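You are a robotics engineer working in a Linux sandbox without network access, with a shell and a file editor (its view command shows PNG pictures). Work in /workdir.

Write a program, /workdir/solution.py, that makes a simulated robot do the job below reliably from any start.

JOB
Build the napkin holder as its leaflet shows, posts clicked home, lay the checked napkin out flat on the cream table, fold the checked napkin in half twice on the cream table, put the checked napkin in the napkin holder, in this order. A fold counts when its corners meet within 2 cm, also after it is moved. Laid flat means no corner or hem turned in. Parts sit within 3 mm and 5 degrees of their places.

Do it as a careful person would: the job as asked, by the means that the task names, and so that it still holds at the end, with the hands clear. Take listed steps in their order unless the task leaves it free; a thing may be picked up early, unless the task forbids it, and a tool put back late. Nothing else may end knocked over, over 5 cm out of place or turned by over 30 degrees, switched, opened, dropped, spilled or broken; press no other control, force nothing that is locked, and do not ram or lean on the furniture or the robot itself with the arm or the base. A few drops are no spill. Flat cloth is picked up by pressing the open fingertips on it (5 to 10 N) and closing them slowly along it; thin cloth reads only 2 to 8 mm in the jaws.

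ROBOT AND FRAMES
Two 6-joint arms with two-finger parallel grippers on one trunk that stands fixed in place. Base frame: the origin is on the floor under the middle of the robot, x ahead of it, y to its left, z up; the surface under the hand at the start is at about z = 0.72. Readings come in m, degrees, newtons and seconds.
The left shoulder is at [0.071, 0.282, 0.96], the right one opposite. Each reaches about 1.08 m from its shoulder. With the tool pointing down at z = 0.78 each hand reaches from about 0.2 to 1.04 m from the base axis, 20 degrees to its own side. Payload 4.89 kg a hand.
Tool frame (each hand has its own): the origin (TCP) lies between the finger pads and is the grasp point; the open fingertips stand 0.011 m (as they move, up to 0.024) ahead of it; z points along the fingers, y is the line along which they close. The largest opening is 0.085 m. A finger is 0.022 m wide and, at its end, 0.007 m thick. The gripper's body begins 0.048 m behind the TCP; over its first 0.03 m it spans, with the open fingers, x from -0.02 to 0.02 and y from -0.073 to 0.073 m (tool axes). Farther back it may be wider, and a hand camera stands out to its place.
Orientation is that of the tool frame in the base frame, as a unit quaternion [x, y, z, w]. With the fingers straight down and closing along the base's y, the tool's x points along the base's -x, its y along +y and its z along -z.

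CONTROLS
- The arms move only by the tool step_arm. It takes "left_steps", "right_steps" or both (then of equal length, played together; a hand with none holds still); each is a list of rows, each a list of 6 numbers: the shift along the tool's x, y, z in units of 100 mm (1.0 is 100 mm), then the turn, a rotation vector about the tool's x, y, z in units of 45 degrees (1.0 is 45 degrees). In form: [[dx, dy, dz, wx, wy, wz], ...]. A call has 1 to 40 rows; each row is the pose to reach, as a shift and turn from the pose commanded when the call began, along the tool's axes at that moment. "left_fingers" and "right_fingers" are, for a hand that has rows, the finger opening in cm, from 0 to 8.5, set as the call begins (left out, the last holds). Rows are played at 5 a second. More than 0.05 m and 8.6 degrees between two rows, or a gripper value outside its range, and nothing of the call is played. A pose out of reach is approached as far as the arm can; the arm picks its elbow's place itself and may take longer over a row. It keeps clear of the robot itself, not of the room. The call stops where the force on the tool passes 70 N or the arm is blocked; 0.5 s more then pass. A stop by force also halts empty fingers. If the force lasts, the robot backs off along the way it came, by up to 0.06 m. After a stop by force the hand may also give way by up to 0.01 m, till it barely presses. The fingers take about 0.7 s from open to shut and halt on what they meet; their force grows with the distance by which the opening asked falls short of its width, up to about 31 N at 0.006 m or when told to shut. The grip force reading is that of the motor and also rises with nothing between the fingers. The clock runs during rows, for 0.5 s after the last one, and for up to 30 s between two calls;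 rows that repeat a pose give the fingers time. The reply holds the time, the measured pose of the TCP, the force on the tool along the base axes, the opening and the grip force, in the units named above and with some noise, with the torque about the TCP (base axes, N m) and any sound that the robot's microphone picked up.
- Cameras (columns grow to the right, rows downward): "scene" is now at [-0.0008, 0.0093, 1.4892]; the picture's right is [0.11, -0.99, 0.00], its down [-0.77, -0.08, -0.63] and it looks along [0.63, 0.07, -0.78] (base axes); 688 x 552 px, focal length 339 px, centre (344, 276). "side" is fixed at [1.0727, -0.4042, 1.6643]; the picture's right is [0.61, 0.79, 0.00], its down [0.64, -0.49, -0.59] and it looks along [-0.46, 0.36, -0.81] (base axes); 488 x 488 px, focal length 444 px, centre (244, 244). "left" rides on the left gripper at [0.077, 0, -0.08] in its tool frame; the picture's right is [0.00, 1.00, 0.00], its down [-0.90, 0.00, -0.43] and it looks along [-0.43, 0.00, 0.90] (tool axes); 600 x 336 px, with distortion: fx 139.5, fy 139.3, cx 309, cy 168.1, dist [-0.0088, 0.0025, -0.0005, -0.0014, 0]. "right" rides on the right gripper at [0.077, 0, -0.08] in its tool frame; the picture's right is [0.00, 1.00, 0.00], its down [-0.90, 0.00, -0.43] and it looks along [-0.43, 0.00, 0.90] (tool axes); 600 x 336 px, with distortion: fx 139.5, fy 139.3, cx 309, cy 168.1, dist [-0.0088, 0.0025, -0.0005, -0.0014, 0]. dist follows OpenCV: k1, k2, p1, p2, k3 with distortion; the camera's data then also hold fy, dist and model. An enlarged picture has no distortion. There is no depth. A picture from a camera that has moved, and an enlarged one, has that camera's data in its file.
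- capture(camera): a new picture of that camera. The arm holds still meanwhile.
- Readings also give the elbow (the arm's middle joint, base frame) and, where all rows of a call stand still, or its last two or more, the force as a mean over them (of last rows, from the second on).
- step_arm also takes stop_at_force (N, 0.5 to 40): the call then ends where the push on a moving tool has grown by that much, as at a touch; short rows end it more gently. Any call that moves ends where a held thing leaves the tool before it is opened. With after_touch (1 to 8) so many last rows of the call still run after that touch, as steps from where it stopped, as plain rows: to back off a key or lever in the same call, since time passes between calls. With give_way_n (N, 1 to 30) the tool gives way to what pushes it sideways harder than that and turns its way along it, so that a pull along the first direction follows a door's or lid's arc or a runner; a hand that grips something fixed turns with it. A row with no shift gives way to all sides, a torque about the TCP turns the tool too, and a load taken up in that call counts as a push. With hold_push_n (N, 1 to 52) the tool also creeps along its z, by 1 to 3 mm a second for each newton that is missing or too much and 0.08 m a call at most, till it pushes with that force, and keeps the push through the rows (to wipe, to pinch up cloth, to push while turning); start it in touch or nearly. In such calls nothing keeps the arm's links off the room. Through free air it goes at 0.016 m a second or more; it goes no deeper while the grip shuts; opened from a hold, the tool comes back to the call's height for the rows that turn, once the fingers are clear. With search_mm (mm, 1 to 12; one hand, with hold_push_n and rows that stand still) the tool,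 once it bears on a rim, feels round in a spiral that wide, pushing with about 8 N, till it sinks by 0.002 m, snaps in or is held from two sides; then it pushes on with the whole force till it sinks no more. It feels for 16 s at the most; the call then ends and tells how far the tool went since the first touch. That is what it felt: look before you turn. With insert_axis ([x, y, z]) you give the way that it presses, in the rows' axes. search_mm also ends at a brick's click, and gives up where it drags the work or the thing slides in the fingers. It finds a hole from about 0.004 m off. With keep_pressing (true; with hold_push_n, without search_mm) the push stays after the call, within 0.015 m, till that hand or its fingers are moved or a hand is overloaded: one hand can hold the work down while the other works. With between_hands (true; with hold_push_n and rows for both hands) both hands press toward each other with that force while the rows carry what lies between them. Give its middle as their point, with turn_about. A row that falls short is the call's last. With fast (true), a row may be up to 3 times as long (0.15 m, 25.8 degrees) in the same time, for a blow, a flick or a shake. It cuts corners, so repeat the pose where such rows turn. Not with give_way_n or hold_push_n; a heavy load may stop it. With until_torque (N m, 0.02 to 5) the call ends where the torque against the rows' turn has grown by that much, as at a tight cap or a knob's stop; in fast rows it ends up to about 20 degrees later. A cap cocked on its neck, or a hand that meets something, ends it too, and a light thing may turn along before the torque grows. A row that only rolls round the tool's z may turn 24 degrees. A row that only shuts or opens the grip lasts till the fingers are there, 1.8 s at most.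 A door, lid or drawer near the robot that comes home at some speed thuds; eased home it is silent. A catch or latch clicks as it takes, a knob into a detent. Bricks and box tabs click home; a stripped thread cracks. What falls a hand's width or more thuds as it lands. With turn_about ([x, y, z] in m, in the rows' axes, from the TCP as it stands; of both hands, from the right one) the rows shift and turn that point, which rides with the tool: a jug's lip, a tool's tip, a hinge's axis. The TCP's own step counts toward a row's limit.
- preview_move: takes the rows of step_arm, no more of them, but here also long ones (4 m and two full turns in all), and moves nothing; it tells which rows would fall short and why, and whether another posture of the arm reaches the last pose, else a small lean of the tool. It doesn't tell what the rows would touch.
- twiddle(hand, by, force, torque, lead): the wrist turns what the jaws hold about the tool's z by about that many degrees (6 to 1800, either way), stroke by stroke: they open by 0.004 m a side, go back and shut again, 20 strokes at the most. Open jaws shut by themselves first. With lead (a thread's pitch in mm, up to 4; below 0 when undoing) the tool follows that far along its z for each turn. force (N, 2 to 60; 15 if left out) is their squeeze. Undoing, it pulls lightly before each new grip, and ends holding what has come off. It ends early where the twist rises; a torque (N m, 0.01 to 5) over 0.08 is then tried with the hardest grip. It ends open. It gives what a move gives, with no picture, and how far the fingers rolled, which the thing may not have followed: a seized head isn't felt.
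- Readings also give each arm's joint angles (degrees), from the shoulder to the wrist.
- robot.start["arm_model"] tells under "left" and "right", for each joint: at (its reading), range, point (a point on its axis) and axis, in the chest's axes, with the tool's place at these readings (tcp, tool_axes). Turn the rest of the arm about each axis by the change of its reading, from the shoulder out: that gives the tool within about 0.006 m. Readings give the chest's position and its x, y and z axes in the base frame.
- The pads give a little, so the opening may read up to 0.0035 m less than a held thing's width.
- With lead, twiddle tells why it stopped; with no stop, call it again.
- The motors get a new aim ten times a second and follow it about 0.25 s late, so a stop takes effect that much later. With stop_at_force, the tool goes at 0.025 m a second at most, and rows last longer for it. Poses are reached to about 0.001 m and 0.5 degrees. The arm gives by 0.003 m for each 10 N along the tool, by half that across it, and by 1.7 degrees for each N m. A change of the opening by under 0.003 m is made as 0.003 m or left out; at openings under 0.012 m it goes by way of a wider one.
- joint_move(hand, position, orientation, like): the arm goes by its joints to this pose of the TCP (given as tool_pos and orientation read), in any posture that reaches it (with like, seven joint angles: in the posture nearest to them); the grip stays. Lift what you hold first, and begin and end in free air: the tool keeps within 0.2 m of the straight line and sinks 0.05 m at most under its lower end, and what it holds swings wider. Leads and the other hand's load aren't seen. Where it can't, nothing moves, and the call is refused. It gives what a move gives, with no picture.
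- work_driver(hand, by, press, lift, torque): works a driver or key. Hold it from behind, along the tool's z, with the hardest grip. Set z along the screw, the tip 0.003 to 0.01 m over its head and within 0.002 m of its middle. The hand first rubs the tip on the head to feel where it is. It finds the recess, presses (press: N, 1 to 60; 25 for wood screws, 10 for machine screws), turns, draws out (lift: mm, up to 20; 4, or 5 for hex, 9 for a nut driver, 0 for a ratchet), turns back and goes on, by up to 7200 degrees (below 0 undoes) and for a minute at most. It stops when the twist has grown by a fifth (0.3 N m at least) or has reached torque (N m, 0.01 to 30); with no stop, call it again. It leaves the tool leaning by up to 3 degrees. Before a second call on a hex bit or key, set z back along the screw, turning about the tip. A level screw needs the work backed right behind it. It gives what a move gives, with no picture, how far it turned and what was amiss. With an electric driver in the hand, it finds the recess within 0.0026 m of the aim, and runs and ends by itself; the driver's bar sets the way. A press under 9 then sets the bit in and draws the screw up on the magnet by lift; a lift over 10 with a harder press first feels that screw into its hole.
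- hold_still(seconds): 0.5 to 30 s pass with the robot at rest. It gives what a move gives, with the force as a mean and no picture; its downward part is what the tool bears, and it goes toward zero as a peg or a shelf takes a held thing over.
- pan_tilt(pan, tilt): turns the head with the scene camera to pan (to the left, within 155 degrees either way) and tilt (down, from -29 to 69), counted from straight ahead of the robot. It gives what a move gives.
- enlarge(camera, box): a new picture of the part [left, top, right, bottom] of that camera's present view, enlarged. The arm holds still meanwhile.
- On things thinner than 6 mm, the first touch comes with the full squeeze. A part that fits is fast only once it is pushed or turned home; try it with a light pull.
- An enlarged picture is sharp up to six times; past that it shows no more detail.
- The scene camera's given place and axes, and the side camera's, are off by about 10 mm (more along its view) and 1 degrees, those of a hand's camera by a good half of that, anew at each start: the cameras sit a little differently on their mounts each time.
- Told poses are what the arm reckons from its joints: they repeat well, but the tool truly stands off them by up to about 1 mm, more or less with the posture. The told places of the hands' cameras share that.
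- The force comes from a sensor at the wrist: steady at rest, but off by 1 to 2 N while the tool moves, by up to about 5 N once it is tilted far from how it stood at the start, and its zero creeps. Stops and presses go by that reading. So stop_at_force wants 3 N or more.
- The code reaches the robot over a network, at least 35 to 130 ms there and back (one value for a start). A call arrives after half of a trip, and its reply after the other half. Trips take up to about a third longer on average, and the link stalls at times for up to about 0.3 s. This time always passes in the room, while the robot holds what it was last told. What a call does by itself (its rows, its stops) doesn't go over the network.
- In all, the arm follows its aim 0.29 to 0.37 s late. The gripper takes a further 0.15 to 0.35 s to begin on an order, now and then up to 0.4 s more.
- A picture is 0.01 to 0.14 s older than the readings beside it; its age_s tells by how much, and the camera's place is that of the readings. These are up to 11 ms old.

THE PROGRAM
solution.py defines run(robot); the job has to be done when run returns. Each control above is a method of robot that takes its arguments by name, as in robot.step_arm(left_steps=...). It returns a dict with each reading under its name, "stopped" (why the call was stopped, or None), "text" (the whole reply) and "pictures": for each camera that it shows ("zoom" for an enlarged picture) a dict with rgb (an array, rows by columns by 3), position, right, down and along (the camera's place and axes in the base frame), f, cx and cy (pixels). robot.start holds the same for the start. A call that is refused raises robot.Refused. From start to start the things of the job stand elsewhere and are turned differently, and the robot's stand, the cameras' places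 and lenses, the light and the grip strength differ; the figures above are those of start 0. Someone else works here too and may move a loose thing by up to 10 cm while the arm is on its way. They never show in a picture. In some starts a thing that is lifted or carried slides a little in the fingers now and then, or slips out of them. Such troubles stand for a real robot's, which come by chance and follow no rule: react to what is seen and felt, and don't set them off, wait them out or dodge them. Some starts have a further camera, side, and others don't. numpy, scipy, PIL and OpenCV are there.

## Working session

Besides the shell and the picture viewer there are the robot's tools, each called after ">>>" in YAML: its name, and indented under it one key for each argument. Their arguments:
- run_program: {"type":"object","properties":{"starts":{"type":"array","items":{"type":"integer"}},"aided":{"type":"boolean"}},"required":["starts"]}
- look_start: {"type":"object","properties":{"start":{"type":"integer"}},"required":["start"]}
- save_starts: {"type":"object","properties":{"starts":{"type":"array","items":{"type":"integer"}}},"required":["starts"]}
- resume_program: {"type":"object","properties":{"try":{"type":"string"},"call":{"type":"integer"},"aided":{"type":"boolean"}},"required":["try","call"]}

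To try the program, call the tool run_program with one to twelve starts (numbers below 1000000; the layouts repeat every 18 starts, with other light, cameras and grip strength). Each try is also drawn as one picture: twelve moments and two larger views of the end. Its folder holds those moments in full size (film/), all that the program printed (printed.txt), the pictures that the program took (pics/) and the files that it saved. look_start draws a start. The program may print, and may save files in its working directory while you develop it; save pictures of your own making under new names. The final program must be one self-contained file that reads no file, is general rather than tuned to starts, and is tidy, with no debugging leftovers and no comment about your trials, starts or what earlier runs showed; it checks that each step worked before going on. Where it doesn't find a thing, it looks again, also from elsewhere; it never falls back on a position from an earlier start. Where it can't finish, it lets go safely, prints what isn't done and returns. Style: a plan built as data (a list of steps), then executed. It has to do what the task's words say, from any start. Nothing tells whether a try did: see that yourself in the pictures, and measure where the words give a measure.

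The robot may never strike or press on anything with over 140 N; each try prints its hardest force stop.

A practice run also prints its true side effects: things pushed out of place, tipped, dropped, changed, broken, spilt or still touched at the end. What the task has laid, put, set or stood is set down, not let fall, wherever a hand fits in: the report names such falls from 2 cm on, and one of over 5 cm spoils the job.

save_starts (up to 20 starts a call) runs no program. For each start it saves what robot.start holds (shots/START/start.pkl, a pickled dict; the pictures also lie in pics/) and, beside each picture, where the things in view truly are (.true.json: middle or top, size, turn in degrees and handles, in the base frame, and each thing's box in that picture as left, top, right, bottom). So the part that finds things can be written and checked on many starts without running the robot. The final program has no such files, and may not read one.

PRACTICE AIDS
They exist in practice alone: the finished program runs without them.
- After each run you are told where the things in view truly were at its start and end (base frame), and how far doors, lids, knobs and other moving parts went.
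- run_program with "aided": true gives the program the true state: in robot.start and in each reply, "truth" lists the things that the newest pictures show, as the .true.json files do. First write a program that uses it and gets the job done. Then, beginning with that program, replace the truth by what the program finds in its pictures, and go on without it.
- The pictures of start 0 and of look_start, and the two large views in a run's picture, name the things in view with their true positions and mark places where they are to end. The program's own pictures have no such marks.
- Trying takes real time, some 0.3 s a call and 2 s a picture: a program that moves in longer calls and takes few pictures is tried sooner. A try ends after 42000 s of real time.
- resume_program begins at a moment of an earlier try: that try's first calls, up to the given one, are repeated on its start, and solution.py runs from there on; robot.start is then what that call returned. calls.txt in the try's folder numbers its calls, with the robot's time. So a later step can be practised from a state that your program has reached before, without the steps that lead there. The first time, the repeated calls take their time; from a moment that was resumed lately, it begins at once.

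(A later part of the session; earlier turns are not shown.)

```bash
cd /workdir && cat src/hands.py src/room.py
```

```text
# ---------------------------------------------------------------- hands on cloth

AHEAD, LEFT = vec(1, 0, 0), vec(0, 1, 0)
SIDES = {"left": 1, "right": -1}
PUSH = 6


def look_down(bench, middle, distance, half=None):
    """A picture from as straight above the place as either hand's camera can get."""
    options, blocks = [], bench.blocks()
    for hand, yaw, lean in itertools.product(HANDS, (0, 90, -90, 170, -170), range(0, 60, 10)):
        root = bench.rig.arms[hand].root
        axes = turn(direction(heading(middle - root) - 90), lean) @ facing(yaw)
        tool = bench.eyes[hand].aim(middle, distance, axes, 0.07)
        if bench.room(hand, tool, 0.085, blocks) > 0.02:
            options.append((lean + abs(yaw) / 40 + 3 * norm(middle - root), hand, tool))
    if not options:
        raise Trouble("no camera gets over that place")
    _, hand, tool = min(options, key=lambda option: option[0])
    bench.take_over(hand)
    bench.travel(hand, tool, fingers=0.085)
    return bench.eyes[hand].look(None if half is None else area(middle, half, 0))


def on_holder(bench, points, margin):
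    return np.abs(apply(np.linalg.inv(bench.holder), points)[..., :2]).max(-1) < SLAB.half[0] + margin


def see_napkin(bench):
    """The napkin's outline on the table; where it is not all in view, the camera follows it or searches."""
    places = [bench.spot + LEFT * y for y in (0, 0.3, -0.3, -0.6)]
    middle, distance = bench.napkin if bench.napkin is not None else places[1], 0.46

    def allowed(points):
        hidden = (points[..., 0] > bench.back + 0.01) & (points[..., 1] < bench.back_end - 0.03)
        return (inside(bench.table, points) > -0.02) & ~on_holder(bench, points, 0.005) & ~hidden

    for _ in range(6):
        view = look_down(bench, middle, distance, 0.55 * distance)
        napkin, whole = trace(view, middle, allowed)
        dbg_cloth(bench, view, napkin, whole)
        if whole and norm(napkin.middle - middle) < 0.12:
            bench.napkin = at_height(napkin.middle, TABLE)
            return napkin
        if napkin is None and not places:
            break
        middle = places.pop(0) if napkin is None else at_height(napkin.middle, TABLE)
        distance = min(distance + 0.04, 0.56)
    raise Trouble("the napkin does not show on the table")


def touching(point, axes, opening=0.0):
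    """The tool pose whose fingertips stand over the point, with their lowest edge at its height."""
    drop = 0.011 * abs(axes[2, 0]) + (opening / 2 + 0.007) * abs(axes[2, 1])
    return pose(point + UP * drop - axes[:, 2] * tip_reach(opening), axes)


def leaning(way, degrees):
    """The turn that swings the fingertips back against that way."""
    return turn(direction(heading(way) + 90), degrees)


def fingertips(bench, hand):
    return apply(bench.rig.tool(hand), UP * tip_reach(bench.rig.opening(hand)))


def reaching(bench, hand, point, axes, opening=0.0, most=60):
    """Like touching, with the tool swung out of these axes as little as the arm needs, by `most` degrees at most."""
    arm, tools = bench.rig.arms[hand], []
    pivot = direction(heading(point - arm.root) - 90)
    for swing in (swing for swing in (0, 10, -10, 20, -20, 30, 40, 50, 60) if swing <= most):
        tools.append(touching(point, turn(pivot, swing) @ axes, opening))
        if arm.margin(tools[-1]) > 10:
            return tools[-1]
    return max(tools, key=arm.margin)


def contacts(bench, hand, point, across, opening):
    """The poses, cheapest first with their cost, that put both fingertips on the table about the point, to close
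    along `across`."""
    found, arm, blocks = [], bench.rig.arms[hand], bench.blocks()[1:]
    for side, tilt in itertools.product((90, -90), (0, 8, -8, 15, -15, 28, -28, 40, -40)):
        axes = facing(heading(across) + side, tilt)
        tool = touching(at_height(point - axes[:, 0] * 0.011 * np.sign(tilt), TABLE), axes, opening)
        if all(bench.room(hand, shifted(tool, shift), 0.06, blocks) > 0 for shift in (across * 0.03, -across * 0.03, UP * 0.1)):
            found.append((abs(tilt) / 20 + (arm.yaw(tool) / 250) ** 2 + max(0, 12 - arm.margin(tool)) / 8, tool))
    return sorted(found, key=lambda contact: contact[0])


def apart(bench, tools):
    """The least distance between the two hands and arms in these poses."""
    balls, own = [], hand_balls(0.06)
    for hand, tool in tools.items():
        joints = bench.rig.arms[hand].solve(tool)[1]
        links = np.linspace(joints[:-1], joints[1:], 5).reshape(-1, 3)
        balls.append(np.r_[np.c_[apply(tool, own[:, :3]), own[:, 3]], np.c_[links, np.full(len(links), 0.072)]])
    first, second = balls[0][:, None], balls[1]
    return (np.linalg.norm((first - second)[..., :3], axis=2) - (first + second)[..., 3]).min()


def passes(bench, start, stops, blocks):
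    """Can the hands go on from the start through the stops, each a pose by hand, without winding a wrist round?"""
    arms, legs = bench.rig.arms, []
    for stop in stops:
        for hand, tool in stop.items():
            if arms[hand].margin(tool) < 6 or abs(arms[hand].yaw(tool) - arms[hand].yaw(start[hand])) > 100:
                return False
            if bench.room(hand, tool, 0.02, blocks[1:] if apply(tool, UP * TIP)[2] < TABLE + 0.02 else blocks) < 0.001:
                return False
            legs.append((hand, start[hand], tool))
        if len(stop) == 2 and apart(bench, stop) < 0.004:
            return False
        start = stop
    return all(bench.room(hand, arms[hand].line(begin, end)[0](0.5), 0.02, blocks[1:]) > 0 for hand, begin, end in legs)


def both_contacts(bench, options, drags, count=4):
    """The cheapest pairs of the two hands' contacts, as (cost, tools), in which they stay apart while they shut."""
    found = {}
    for left, right in sorted(itertools.product(*(contact[:14] for contact in options)), key=lambda pair: pair[0][0] + pair[1][0]):
        tools = dict(zip(HANDS, (left[1], right[1])))
        sides = tuple(tool[:3, 1] @ contact[0][1][:3, 1] > 0 for tool, contact in zip(tools.values(), options))
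        if sides not in found and all(apart(bench, {hand: shifted(tools[hand], drag * share) for hand, drag in zip(HANDS, drags)}) > 0.012
                                      for share in (1, 0)):
            found[sides] = left[0] + right[0], tools
    return list(found.values())[:count]


def held_line(tools):
    """The middle, on the table, between the shut fingertips, and the way from there to those of the first hand."""
    tips = [at_height(apply(tool, UP * TIP), TABLE) for tool in tools.values()]
    return (tips[0] + tips[-1]) / 2, (tips[0] - tips[-1]) / 2


def swung(bench, tools, place, spin, way, lean, spread=0.0):
    """The hands moved as one to that place: turned about the vertical by `spin`, leaned, and each by `spread` farther
    from the other."""
    half = held_line(tools)[1]
    half = turn(UP, spin) @ (half + unit(half) * spread)
    return {hand: reaching(bench, hand, place + half * SIDES[hand], leaning(way, lean) @ turn(UP, spin) @ tool[:3, :3], most=20)
            for hand, tool in tools.items()}


def hover(bench, tools, opening):
    """Bring one hand or both to 0.1 m over these poses; two hands come in together, each from its own side."""
    rig, blocks = bench.rig, bench.blocks()
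    above = {hand: shifted(tool, UP * 0.1) for hand, tool in tools.items()}
    if len(tools) == 1:
        bench.take_over(*tools)
        return bench.travel(*next(iter(above.items())), fingers=opening)
    for hand in sorted(HANDS, key=lambda hand: abs(rig.place(hand)[1])):
        aside = (shifted(above[hand], (LEFT * SIDES[hand] + UP / 3) * y) for y in (0.12, 0.08, 0.04))
        bench.travel(hand, next((tool for tool in aside if bench.room(hand, tool, opening, blocks) > 0.005), above[hand]), fingers=opening)
    glide(bench, [above], 0.15)


def check_unmoved(bench, hand, napkin):
    """Make sure, from close by, that the napkin still lies as it was seen."""
    view, rim = bench.eyes[hand].look(napkin.rim), napkin.rim[::5]
    rim = rim[np.linalg.norm(rim - fingertips(bench, hand), axis=1) < 0.22]
    inward = np.array([unit(napkin.middle - point) for point in rim])
    within, beyond = blueness(view, rim + inward * 0.018), blueness(view, rim - inward * 0.022)
    wrong = np.sum(within < 0.1) + np.sum(beyond > 0.35)
    note('unmoved', wrong, np.isfinite(within).sum())
    if wrong > 0.25 * np.isfinite(within).sum() + 2:
        raise Trouble("the napkin is no longer where it was")


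def press_on(bench, tools, push):
    """Lower the fingertips from above these poses till they press on the cloth."""
    rig = bench.rig
    rig.follow({hand: [shifted(tool, UP * 0.025)] for hand, tool in tools.items()}, speed=0.12)
    rig.follow({hand: [shifted(tool, UP * 0.002)] for hand, tool in tools.items()}, speed=0.025, stop_at_force=6)
    rig.stay(list(tools), 4, hold_push_n=push)


def holding(bench, hand):
    return 0.0007 < bench.rig.opening(hand) < 0.018


def pinch(bench, tools, drags, push=PUSH):
    """Pinch the cloth up; while it shuts, each hand moves by its drag."""
    rig = bench.rig
    press_on(bench, tools, push)
    longest = max(norm(drag) for drag in drags.values())
    rig.follow({hand: [shifted(rig.tool(hand), drags[hand])] for hand in tools}, speed=max(longest / 4, 0.001),
               rest=1 if longest else 4, fingers=0.008, hold_push_n=push)
    # The fingers shut tight only once they no longer bear hard on the table.
    rig.follow({hand: [shifted(rig.tool(hand), UP * 0.00065 * max(rig.force(hand)[2] - 1.5, push - 2))] for hand in tools}, rest=4, fingers=0)
    note('pinch', [(rig.opening(hand), rig.state[hand + '_gripper_force']) for hand in tools])
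    if not all(holding(bench, hand) for hand in tools):
        raise Trouble("the fingers did not catch the cloth")


def release(bench, opening, stops):
    """Open the fingers and draw them off the cloth through the stops."""
    bench.rig.stay(list(stops[0]), 4, fingers=opening)
    bench.rig.follow({hand: [stop[hand] for stop in stops] for hand in stops[0]}, speed=0.1)


def glide(bench, stops, speed, **options):
    """Move through the stops, each a tool pose by hand, and make sure that the hands arrive."""
    reply = bench.rig.follow({hand: [stop[hand] for stop in stops] for hand in stops[0]}, speed=speed, **options)
    if reply["stopped"] or any(norm(bench.rig.place(hand) - tool[:3, 3]) > 0.01 for hand, tool in stops[-1].items()):
        raise Trouble(f"the hands did not get there: {reply['stopped']}")


def carry(bench, stops, speed):
    """Move the cloth through the stops."""
    glide(bench, stops, speed)
    if not all(holding(bench, hand) for hand in stops[0]):
        raise Trouble("the cloth has slipped from the fingers")


def present(bench, hands):
    return {hand: bench.rig.tool(hand) for hand in hands}


def draw_taut(bench, most):
    """Move the hands apart, each by `most` at most, till the cloth pulls; tells how far each is to stay out."""
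    before = held_line(present(bench, HANDS))[1]
    bench.rig.follow({hand: [shifted(bench.rig.tool(hand), unit(before) * side * most)] for hand, side in SIDES.items()},
                     speed=0.025, stop_at_force=3)
    after = held_line(present(bench, HANDS))[1]
    note('span', round(2 * norm(before), 3), round(2 * norm(after), 3))
    return max(0.0, norm(after) - norm(before) - 0.003)


def part_hands(bench):
    """Where the arms lie close together, draw each hand back to its own side."""
    rig = bench.rig
    if apart(bench, present(bench, HANDS)) < 0.08:
        rig.follow({hand: [shifted(rig.tool(hand), unit(at_height(rig.arms[hand].root - rig.place(hand), 0)) * 0.06 + LEFT * side * 0.08)]
                    for hand, side in SIDES.items()}, speed=0.15)


def free_hands(bench):
    """Lay whatever cloth the hands still hold on the free spot, let go and draw the hands back."""
    rig = bench.rig
    hands = [hand for hand in HANDS if holding(bench, hand)]
    if hands and max(fingertips(bench, hand)[2] for hand in hands) < TABLE + 0.07:
        rig.stay(hands, 4, fingers=0.025)
        hands = []
    if hands:
        tools = present(bench, hands)
        middle, half = held_line(tools)
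        height = max(fingertips(bench, hand)[2] for hand in hands) - TABLE + 0.05
        for place in (middle + UP * height, bench.spot + UP * height, bench.spot + UP * 0.03):
            rig.follow({hand: [reaching(bench, hand, place + half * SIDES[hand], facing(rig.arms[hand].yaw(tool)))]
                        for hand, tool in tools.items()}, speed=0.15)
        release(bench, 0.06, [{hand: shifted(rig.tool(hand), UP * 0.12) for hand in hands}])
        bench.napkin, bench.trail = bench.spot, None
    for hand in HANDS:
        if rig.place(hand)[2] < TABLE + 0.15:
            rig.nudge(hand, UP * 0.04 - rig.tool(hand)[:3, 2] * 0.04, speed=0.1)
    part_hands(bench)
    for hand in HANDS:
        bench.park(hand)


# ---------------------------------------------------------------- a place for the napkin

def bare_cells(view, plan):
    """Where the view shows smooth table or the napkin."""
    maps = colour_maps(view)
    grain = np.hypot(*np.gradient(cv2.GaussianBlur(view.logs[..., 1], (0, 0), 0.8)))
    napkin = ndimage.binary_opening(plan.draw(view, maps["napkin"]) > 0.5, iterations=2)
    smooth = plan.draw(view, maps["table"] * ramp(grain, 0.05, 0.025)) > 0.5
    return ndimage.binary_opening(smooth | ndimage.binary_dilation(napkin, iterations=10), np.ones((13, 13)))


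def survey(bench):
    """Find how far the things behind the holder reach; tells how far the holder can slide to the right."""
    holder = bench.holder[:3, 3]
    plan = Plan(holder, 0.9, 0.005)
    places = plan.grid()
    free = on_holder(bench, places, 0.035)
    for y in (-0.35, 0, 0.4):
        view = look_down(bench, at_height(holder + LEFT * y, TABLE), 0.5)
        free |= bare_cells(view, plan)
        dbg(view, 'map')
    taken = ~ndimage.binary_closing(free, iterations=3) & (inside(bench.table, places) > 0.04)
    taken = places[ndimage.binary_opening(taken, np.ones((5, 5)))] - holder
    behind = taken[(taken[:, 0] > 0.12) & (taken[:, 0] < 0.26) & (np.abs(taken[:, 1]) < 0.45)] + holder
    if len(behind):
        bench.back, bench.back_end = max(bench.back, behind[:, 0].min()), behind[:, 1].max() + 0.02
    beside = taken[(np.abs(taken[:, 0]) < 0.1) & (taken[:, 1] < 0)]
    return min(0.45, -beside[:, 1].max(initial=-1) - SLAB.half[0] - 0.02)


def leeway(points, blocks):
    """How far the points on the table stay from the blocks."""
    return room_around(np.c_[points[:, :2], np.full(len(points), TABLE + 0.01), np.zeros(len(points))], blocks)


def clearance(bench, points, blocks):
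    """How far the points on the table stay from its edge and from the blocks."""
    return min(inside(bench.table, points).min(), leeway(points, blocks))


def rim_of(middle, along, length, width):
    """Points round a rectangle whose length lies along that way."""
    spots = np.array([(a, b) for a in (-0.5, 0, 0.5) for b in (-0.5, 0, 0.5)])
    return middle + spots @ (along * length, np.cross(UP, along) * width)


def strain(bench, spot):
    """How awkward it is for the arms to work on a napkin that is spread out about the spot."""
    total = 0.0
    for hand, side in SIDES.items():
        near, far = (norm(at_height(spot + vec(x, side * SIDE / 2, 0) - bench.rig.arms[hand].root, 0))
                     for x in (-SIDE / 2, SIDE / 2))
        total += (max(0, far - 0.8) / 0.1) ** 2 + (max(0, 0.45 - near) / 0.07) ** 2
    return total + (max(0, 0.57 - spot[0]) / 0.06) ** 2 + (max(0, abs(spot[1]) - 0.05) / 0.12) ** 2


def make_room(bench):
    """Choose a free spot for the napkin that both hands reach, and slide the holder to the right of it."""
    bench.heap = None
    check_holder(bench)
    run, holder, blocks = survey(bench), bench.holder[:3, 3], bench.fixtures()[1:]

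    def cost(spot):
        shift = max(0, holder[1] - spot[1] + 0.43)
        spare = clearance(bench, rim_of(spot, AHEAD, SIDE, SIDE + 0.08), blocks)
        if spare < 0.01 or shift > run + 0.07:
            return np.inf
        return strain(bench, spot) + shift + 20 * max(0, shift - run) + 40 * max(0, 0.035 - spare)

    bench.spot = min(Plan(holder, 0.6, 0.015).grid().reshape(-1, 3), key=cost)
    if cost(bench.spot) == np.inf:
        raise Trouble("there is no room on the table for the napkin")
    shift = min(run, holder[1] - bench.spot[1] + 0.43)
    note('room', bench.spot, 'run', run, 'shift', shift, 'back', bench.back, bench.back_end, 'holder', holder)
    if shift > 0.025:
        pull_holder(bench, RIGHT_SLAT, -LEFT * shift - AHEAD * min(0.03, shift / 4))
```

```bash
cd /workdir && cat src/flat.py src/outline.py
```

```text
# ---------------------------------------------------------------- laying the napkin out flat

BITE, IRON, ONE_LAYER = 0.05, 0.07, 0.0022
FINE, LIGHT, FLIP = (0.02, 0.04), 3, True
Hold = collections.namedtuple("Hold", "point across drag")
Drape = collections.namedtuple("Drape", "drop span length width")
CONE, TRIANGLE, SQUARE = Drape(0.42, 0, 0.45, 0.18), Drape(0.235, 0.42, 0.25, 0.46), Drape(0.3, 0.29, SIDE, SIDE)
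Grasp = collections.namedtuple("Grasp", "cost shape holds front bite apex", defaults=(BITE, None))
Round = collections.namedtuple("Round", "cost grasp tools spin way turned centre run")


def beak_hold(tip, inset=0.028):
    """A pinch that folds the tip along its middle."""
    if inset is None and tip.angle > 82:
        return Hold(at_height(tip.place - tip.out * 0.034, TABLE), -tip.out, -tip.out * 0.02)
    return Hold(at_height(tip.place - tip.out * (inset or 0.028), TABLE), np.cross(UP, tip.out), np.zeros(3))


def hem_grasps(bench, cost, tips, front, apex=None):
    """The napkin hangs open from the two ends of a hem, the better the nearer to them it is held."""
    inset, bite = (0.028, BITE) if bench.missed else FINE
    for order in (tips, tips[::-1]):
        if unit(order[0].place - order[1].place)[1] > -0.25:
            hand = next((hand for hand, tip in zip(HANDS, order) if tip is apex), None)
            yield Grasp(cost, SQUARE, {hand: beak_hold(tip, inset) for hand, tip in zip(HANDS, order)}, front, bite, hand)


def square_grasps(bench, napkin):
    """What is turned in should hang at the bottom."""
    corners = napkin.corners
    tips = [napkin.tip(unit(corner - corners.mean(0))) for corner in corners]
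    gaps = [norm(tip.place - corner) + max(0, abs(tip.angle - 100) - 12) / 1200 for tip, corner in zip(tips, corners)]
    for k in range(4):
        if max(gaps[k], gaps[k - 1]) < 0.085:
            yield from hem_grasps(bench, 16 * (gaps[k] + gaps[k - 1]), (tips[k], tips[k - 1]), unit(corners[k] - corners[k - 3]))


def triangle_grasps(bench, napkin, ends):
    """Where the napkin lies folded from corner to corner, its short sides are hems."""
    up = unit(np.cross(UP, ends[0].place - ends[1].place))
    up *= np.sign(up @ (napkin.middle - ends[0].place))
    apex = napkin.tip(up)
    for end, other in (ends, ends[::-1]):
        side = apex.place - end.place
        if side @ up > 0.165 and apex.angle < 135 and 0.24 < norm(side) < 0.35:
            front = unit(np.cross(UP, side))
            yield from hem_grasps(bench, 0.7 + 6 * abs(SIDE - norm(side)) + max(0, end.angle - 65) / 60, (apex, end),
                                  front * np.sign(front @ (end.place - other.place)), apex)


def grasps_on(bench, napkin, stale):
    """The ways to take the napkin, best first. Hung from a tip it becomes a cone with a corner at each end, and hung
    from these a triangle. When the last rounds have gained nothing, it all begins anew."""
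    found = list(square_grasps(bench, napkin)) if napkin.share > 0.56 else []
    ways = [direction(angle) for angle in range(0, 360, 10)]
    longest = max(ways, key=lambda way: np.ptp(napkin.rim @ way))
    ends = [napkin.tip(way) for way in (longest, -longest)]
    chord = ends[0].place - ends[1].place
    if norm(chord) > 0.36:
        holds = dict(zip(HANDS, map(beak_hold, sorted(ends, key=lambda end: -end.place[1]))))
        sides = list(triangle_grasps(bench, napkin, ends)) if 0.38 < napkin.share < 0.65 else []
        cost = 1.9 + 8 * max(0, 0.42 - norm(chord)) + 0.8 * bool(sides)
        found += sides + [Grasp(cost, TRIANGLE, holds, unit(np.cross(UP, chord)) * sense) for sense in (1, -1)]
    knot = napkin.plan.places(np.argwhere(napkin.stripes).mean(0)) if napkin.stripes.any() else napkin.middle
    for tip in {tuple(tip.place.round(2)): tip for tip in map(napkin.tip, ways)}.values():
        free = norm(tip.place - knot) if bench.trail is None else (tip.place - napkin.middle) @ bench.trail
        cost = 3.9 - 4 * min(free, 0.25) + max(0, tip.angle - 85) / 60 - 4 * stale
        found += [Grasp(cost, CONE, {hand: beak_hold(tip)}, tip.out) for hand in HANDS]
    found = [grasp._replace(cost=grasp.cost + sum(0.4 * (norm(hold.point - place) < 0.02) for hold in grasp.holds.values() for place in bench.missed))
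             for grasp in found if all(inside(bench.table, hold.point + np.outer((-0.03, 0.03), hold.across)).min() > 0.008
                                       for hold in grasp.holds.values())]
    return sorted(found, key=lambda grasp: grasp.cost)


def ironing(tool, middle):
    """How a hand moves while it opens, so that the finger nearer to the napkin's middle stays where it is."""
    across = unit(at_height(tool[:3, 1], 0))
    return across * np.clip(2 * across @ unit(apply(tool, UP * TIP) - middle), -1, 1) * (IRON / 2 + 0.002)


def withdrawn(tool):
    return shifted(tool, UP * 0.03 - tool[:3, 2] * 0.07)


def course(bench, plan, tools, spread=0.0):
    """The stops that hang the napkin up and those that draw it onto the table."""
    shape, start, hang = plan.grasp.shape, held_line(tools)[0], plan.centre - plan.way * plan.run
    top, length = max(0.33, shape.drop + 0.075), plan.run + shape.length / 2 - 0.025
    lifting = (swung(bench, tools, start + along * (hang - start) + UP * z * top, plan.spin * spun, AHEAD, 0, -0.006)
               for along, z, spun in ((0.02, 0.18, 0), (0.1, 0.5, 0.1), (0.35, 0.85, 0.4), (0.7, 1, 0.75), (1, 1, 1)))
    laying = (swung(bench, tools, hang + plan.way * along * length + UP * z * shape.drop, plan.spin, AHEAD, 0, spread)
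              for along, z in ((0, 1.13), (0.24, 0.93), (0.52, 0.62), (0.76, 0.35), (0.94, 0.12), (1, 0.02)))
    return lifting, laying


def feasible(bench, plan, start, stops, blocks):
    """Can the hands pass the stops and then open on the table?"""
    stops, kept = itertools.tee(stops)
    if not passes(bench, start, stops, blocks):
        return False
    ends = {hand: shifted(tool, ironing(tool, plan.centre) * (not plan.turned)) for hand, tool in list(kept)[-1].items()}
    return all(bench.room(hand, place, IRON, blocks[1:]) > 0 for hand, tool in ends.items() for place in (tool, withdrawn(tool)))


def landings(bench, shape):
    """Where and which way that shape could be drawn onto the table, as (cost, way, centre, run)."""
    blocks = bench.blocks()[1:]
    for angle, x, y, drag in itertools.product(range(0, 360, 30), (0, -0.04, 0.04), (0, 0.07, 0.14), (0.09, 0.05, 0.01)):
        way, centre, run = direction(angle), bench.spot + vec(x, y, 0), shape.length / 2 + drag
        foot = rim_of(centre - way * run, way, 0, shape.width)
        rim = rim_of(centre, way, shape.length, shape.width)
        if (clearance(bench, rim, blocks) > 0.005 and leeway(foot, blocks) > 0.015
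                and (shape is not CONE or inside(bench.table, foot).min() > 0)):
            askew = abs(wrap(angle, 90)) / 300 if shape is SQUARE else abs(wrap(angle - 90 * (shape is CONE), 180)) / 100
            yield 1.2 * norm(centre - bench.spot) + 3 * (0.09 - drag) + askew + 5 * max(0, 0.07 - leeway(rim, blocks)), way, centre, run


def rounds_for(bench, grasp, places, turn_over):
    """All the rounds that begin with that grasp, feasible or not."""
    options = [contacts(bench, hand, hold.point, hold.across, grasp.bite) for hand, hold in grasp.holds.items()]
    if len(options) == 1:
        starts = [(cost, {hand: tool}) for hand in grasp.holds for cost, tool in options[0][:4]]
    else:
        starts = both_contacts(bench, options, [hold.drag for hold in grasp.holds.values()])
    sides = [(0, False)] + [(-0.6 if turn_over else 0.8, True)] * (grasp.shape is SQUARE)
    for (cost, tools), (more, turned), (effort, way, centre, run) in itertools.product(starts, sides, places):
        spin = wrap(heading(way) - heading(grasp.front) + 180 * turned)
        if abs(spin) < (115 if len(tools) == 2 else 180):
            yield Round(grasp.cost + 0.1 * cost + more + effort + abs(spin) / 700, grasp, tools, spin, way, turned, centre, run)


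def best_round(bench, napkin, stale, turn_over):
    """The cheapest round that the arms can do."""
    blocks, best = bench.blocks(), None
    places = {shape: list(landings(bench, shape)) for shape in (CONE, TRIANGLE, SQUARE)}
    for grasp in grasps_on(bench, napkin, stale):
        limit = np.inf if best is None else best.cost
        if grasp.cost - 0.6 * turn_over > limit:
            break
        for plan in sorted((plan for plan in rounds_for(bench, grasp, places[grasp.shape], turn_over) if plan.cost < limit),
                           key=lambda plan: plan.cost):
            tools = {hand: shifted(tool, grasp.holds[hand].drag) for hand, tool in plan.tools.items()}
            if feasible(bench, plan, tools, itertools.chain(*course(bench, plan, tools, 0.01)), blocks):
                best = plan
                break
    if best is None:
        raise Trouble("no hand reaches the napkin")
    return best


def iron_out(bench, hands, middle):
    """Open the pinches on the table, so that the fingers smooth the gathered cloth away from its middle."""
    rig = bench.rig
    rig.stay(hands, 5, hold_push_n=PUSH)
    shifts = {hand: ironing(tool, middle) for hand, tool in present(bench, hands).items()}
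    rig.follow({hand: [shifted(rig.tool(hand), shift)] for hand, shift in shifts.items()},
               speed=max(0.005, max(map(norm, shifts.values())) / 2), rest=2, fingers=IRON, hold_push_n=PUSH)
    rig.follow({hand: [shifted(tool, UP * 0.015), withdrawn(tool)] for hand, tool in present(bench, hands).items()}, speed=0.12)


def take_up(bench, napkin, plan):
    """Pinch the napkin; of a triangle's two apexes only one may get between the fingers."""
    grasp, tools = plan.grasp, plan.tools
    drags = {hand: hold.drag for hand, hold in grasp.holds.items()}
    hover(bench, tools, grasp.bite)
    try:
        pinch(bench, tools, drags, LIGHT if grasp.apex else PUSH)
        for push in (2.5, 2):
            if grasp.apex and bench.rig.opening(grasp.apex) > ONE_LAYER:
                iron_out(bench, [grasp.apex], napkin.middle)
                bench.rig.stay(grasp.apex, 3, fingers=grasp.bite)
                pinch(bench, {grasp.apex: tools[grasp.apex]}, {grasp.apex: drags[grasp.apex]}, push)
    except Trouble:
        bench.missed += [hold.point for hand, hold in grasp.holds.items() if not holding(bench, hand)]
        iron_out(bench, list(tools), napkin.middle)
        raise
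    bench.missed = []
    return present(bench, tools)


def spread_out(bench, napkin, plan):
    """One round: pinch the napkin up, let it hang, taut if from two hands, and draw it onto the table."""
    hands, shape = list(plan.tools), plan.grasp.shape
    dbg_plan('round', plan.tools)
    note('plan', {CONE: 'cone', TRIANGLE: 'tri', SQUARE: 'sq'}[shape], round(plan.cost, 2), round(plan.grasp.cost, 2), 'flip' * plan.turned, 'apex' * bool(plan.grasp.apex), plan.grasp.apex, 'bite', plan.grasp.bite, 'spin', round(plan.spin), 'way', round(heading(plan.way)), 'run', round(plan.run - shape.length / 2, 2), plan.centre[:2])
    tools = take_up(bench, napkin, plan)
    carry(bench, list(course(bench, plan, tools)[0]), 0.2)
    spread = 0.0
    if len(hands) == 2:
        slack = max(0.01, shape.span / 2 - norm(held_line(tools)[1]))
        most = next((most for most in (slack, slack / 2) if feasible(
            bench, plan, present(bench, hands), course(bench, plan, tools, most)[1], bench.blocks())), 0.01)
        spread = draw_taut(bench, most + 0.008) - 0.008
        dbg_hang(bench)
    bench.napkin, bench.trail = plan.centre, -plan.way
    carry(bench, list(course(bench, plan, tools, spread)[1]), 0.16)
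    dbg_hands(bench, 'laid', hands if shape is SQUARE else [])
    if plan.turned:
        release(bench, 0.05, [{hand: withdrawn(bench.rig.tool(hand)) for hand in hands}])
    else:
        iron_out(bench, hands, plan.centre)
    part_hands(bench)


def sweep(bench, gap, point, out):
    """Smooth the cloth out to the point: one fingertip holds it down while the other strokes outward."""
    rig, narrow, wide = bench.rig, 0.014, 0.084
    start = point - out * (np.clip(2 * gap + 0.012, 0.068, 0.13) - narrow / 2)
    options = [(cost + 2 * (rig.place(hand)[2] > TABLE + 0.2), hand, tool) for hand in HANDS
               for cost, tool in contacts(bench, hand, start + out * 0.02, out, narrow)[:1]]
    if options and inside(bench.table, start) > 0.025:
        _, hand, tool = min(options, key=lambda option: option[0])
        tool = shifted(tool, -out * 0.02)
        dbg_plan('sweep', {hand: tool})
        bench.take_over(hand)
        bench.travel(hand, shifted(tool, UP * 0.06), fingers=narrow)
        press_on(bench, {hand: tool}, PUSH)
        rig.nudge(hand, out * (wide - narrow) / 2, speed=0.015, fingers=wide, hold_push_n=PUSH)
        rig.nudge(hand, UP * 0.06, speed=0.12)


def smooth(bench, napkin):
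    """Sweep all the corners out, then whatever is still turned in, for as long as that helps."""
    least, before = -1, np.inf
    while napkin.share > 0.8:
        gaps = napkin.gaps()
        missing, chosen = sum(max(0, gap[0]) for gap in gaps), [gap for gap in gaps[:4] if gap[0] > least]
        worst = max((gap for gap in gaps[4:] if all(norm(gap[1] - other[1]) > 0.1 for other in chosen)), key=lambda gap: gap[0])
        chosen += [worst] if worst[0] > 0.01 else []
        if not chosen or missing > 0.75 * before:
            break
        for gap in sorted(chosen, key=lambda gap: gap[1][1] < napkin.middle[1]):
            sweep(bench, *gap)
        napkin, least, before = see_napkin(bench), 0.007, missing
    return napkin


def lay_flat(bench):
    """Spread and smooth the napkin, round by round, till its whole square shows within reach."""
    bench.folds, bench.missed, shares = 0, [], []
    napkin = see_napkin(bench)
    for _ in range(24):
        dbg_cap()
        if dbg_flat(napkin, 0) and inside(bench.table, napkin.rim).min() > 0 and first_fold(bench, napkin) is not None:
            bench.seen = napkin
            return
        stale = len(shares) > 4 and max(shares[-4:]) < min(0.75, shares[-5] + 0.05)
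        try:
            spread_out(bench, napkin, best_round(bench, napkin, stale, FLIP and napkin.share > 0.8 and not napkin.flat))
            napkin = smooth(bench, see_napkin(bench))
        except Trouble as trouble:
            note('TROUBLE', trouble)
            free_hands(bench)
            napkin = see_napkin(bench)
        shares = [napkin.share] if stale else shares + [napkin.share]
    raise Trouble("the napkin does not come flat")


# ---------------------------------------------------------------- the napkin's outline

SIDE, CHECK, BLUR = 0.331, 0.083, 0.0035
Tip = collections.namedtuple("Tip", "place out angle")


class Outline:
    """The napkin as it lies, seen from above: `mask` and `stripes` are maps on the plan."""

    def __init__(self, plan, mask, stripes):
        contours, _ = cv2.findContours(mask.astype(np.uint8), cv2.RETR_EXTERNAL, cv2.CHAIN_APPROX_NONE)
        rim = ndimage.gaussian_filter1d(plan.places(max(contours, key=len)[:, 0, ::-1]), 1.0, axis=0, mode="wrap")
        along = np.cumsum(np.linalg.norm(rim - np.roll(rim, 1, 0), axis=1))
        self.rim = np.column_stack([np.interp(np.arange(along[0], along[-1], 0.002), along, v) for v in rim.T])
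        self.plan, self.mask, self.stripes = plan, mask, stripes & mask
        self.middle = plan.places(np.argwhere(mask).mean(0))
        self.share = mask.sum() * plan.cell ** 2 / SIDE ** 2
        self.depths = (ndimage.distance_transform_edt(mask) - ndimage.distance_transform_edt(~mask)) * plan.cell

    def depth(self, points):
        """How far the points lie inside the outline."""
        return ndimage.map_coordinates(self.depths, self.plan.cells(np.atleast_2d(points)).T, order=1, mode="nearest")

    def edge(self, point, way):
        """Where the cloth ends on the way from the point."""
        ray = point + np.outer(np.arange(0, SIDE, 0.001), unit(way))
        return ray[np.argmax(self.depth(ray) < 0)] - unit(way) * BLUR

    def tip(self, way):
        """The outline's farthest point that way, the way in which it points and its angle."""
        place, cloth = self.rim[np.argmax(self.rim @ way)], self.plan.places(np.argwhere(self.mask))
        near = cloth[np.linalg.norm(cloth - place, axis=1) < 0.06]
        out = unit(place - near.mean(0))
        return Tip(place - out * BLUR, out, len(near) * self.plan.cell ** 2 / (np.pi * 0.06 ** 2) * 360)

    def band(self, angle):
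        """The middle of the napkin along that heading if its hems ran across it, and how well the stripes agree."""
        normal = direction(angle)
        rim = (self.rim - self.middle) @ normal
        stripes = (self.plan.places(np.argwhere(self.stripes)) - self.middle) @ normal
        spare = (SIDE - np.ptp(rim)) / 2
        middles = (rim.max() + rim.min()) / 2 + np.linspace(-1, 1, 41) * max(spare, 0)

        def near(values, line):
            return np.exp(-((values - middles[:, None] - line) / 0.005) ** 2).sum(1)

        scores = sum(near(stripes, k * CHECK) for k in (-1, 0, 1)) + sum(near(rim, k * SIDE / 2) for k in (-1, 1))
        return scores.max() * ramp(spare, -0.02, -0.003), angle, middles[scores.argmax()]

    def corners(self):
        """Where the four corners would be, in turn, if nothing were turned in."""
        first = max(self.band(angle) for angle in np.arange(0, 180, 1.5))
        first = max(self.band(first[1] + angle) for angle in np.arange(-1, 1.1, 0.5))
        second = max(self.band(first[1] + 90 + angle) for angle in np.arange(-8, 8.1, 0.5))
        normals = np.array([direction(first[1]), direction(second[1]), UP])
        return np.array([self.middle + np.linalg.solve(normals, (first[2] + a * SIDE / 2, second[2] + b * SIDE / 2, 0))
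                         for a, b in ((1, 1), (-1, 1), (-1, -1), (1, -1))])

    def gaps(self):
        """Points along the hems' proper places, corners first, as (distance from the cloth, point, way out)."""
        centre, found = self.corners.mean(0), []
        for share, (corner, following) in itertools.product(np.arange(8) / 8, zip(self.corners, np.roll(self.corners, -1, 0))):
            point = corner + share * (following - corner)
            out = unit((corner + following) / 2 - centre) if share else unit(corner - centre)
            nearest = self.rim[np.linalg.norm(self.rim - point, axis=1).argmin()]
            found.append((-self.depth(point)[0], point, unit(out * 0.008 + point - nearest)))
        return found

    @property
    def flat(self):
        return self.share > 0.95 and max(gap for gap, _, _ in self.gaps()) < 0.012

    def box(self):
        """The middle of the smallest rectangle around the outline and its two sides as vectors, the longer first."""
        corners = self.plan.places(cv2.boxPoints(cv2.minAreaRect(self.plan.cells(self.rim).astype(np.float32))))
        return corners.mean(0), *sorted((corners[1] - corners[0], corners[2] - corners[1]), key=norm, reverse=True)

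    def measures(self, length, width):
        """Is it a rectangle of about that size?"""
        _, long, short = self.box()
        return (-0.022 < norm(long) - length < 0.02 and -0.022 < norm(short) - width < 0.02
                and self.share * SIDE ** 2 > 0.85 * norm(long) * norm(short))


def blueness(view, points):
    """How much bluer than the table the points look; NaN where they are out of the picture or behind the fingers."""
    red, _, blue = untinted(view)
    rays = (points - view.place) @ view.fingers[0][1][:3, :3]
    return np.where(-rays[..., 0] < 0.65 * rays[..., 2], view.sample(view.project(points), blue - red), np.nan)


def trace(view, middle, allowed, height=TABLE):
    """The napkin's outline, or None, and whether all of it shows. `allowed` tells at which points it may lie."""
    plan = Plan(middle, 0.45, 0.002, height + 0.003)
    places = plan.grid()
    blue = blueness(view, places)
    shown = np.isfinite(blue)
    blue = np.where(shown & allowed(places), blue, 0)
    core = ndimage.binary_opening(blue > 0.42, iterations=2)
    labels, count = ndimage.label(ndimage.binary_dilation(core, iterations=5))
    if not count:
        return None, False
    near = labels == 1 + ndimage.sum(core, labels, range(1, count + 1)).argmax()
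    mask = ndimage.binary_fill_holes(ndimage.binary_closing(near & (blue > 0.15), iterations=2))
    mask = ndimage.binary_opening(mask)
    if mask.sum() * plan.cell ** 2 < 0.004:
        return None, False
    red = plan.draw(view, view.logs[..., 0])
    stripes = cv2.morphologyEx(np.nan_to_num(red), cv2.MORPH_TOPHAT, np.ones((7, 7))) > 0.25
    return Outline(plan, mask, stripes), bool(ndimage.binary_erosion(shown, iterations=3)[mask].all())
```

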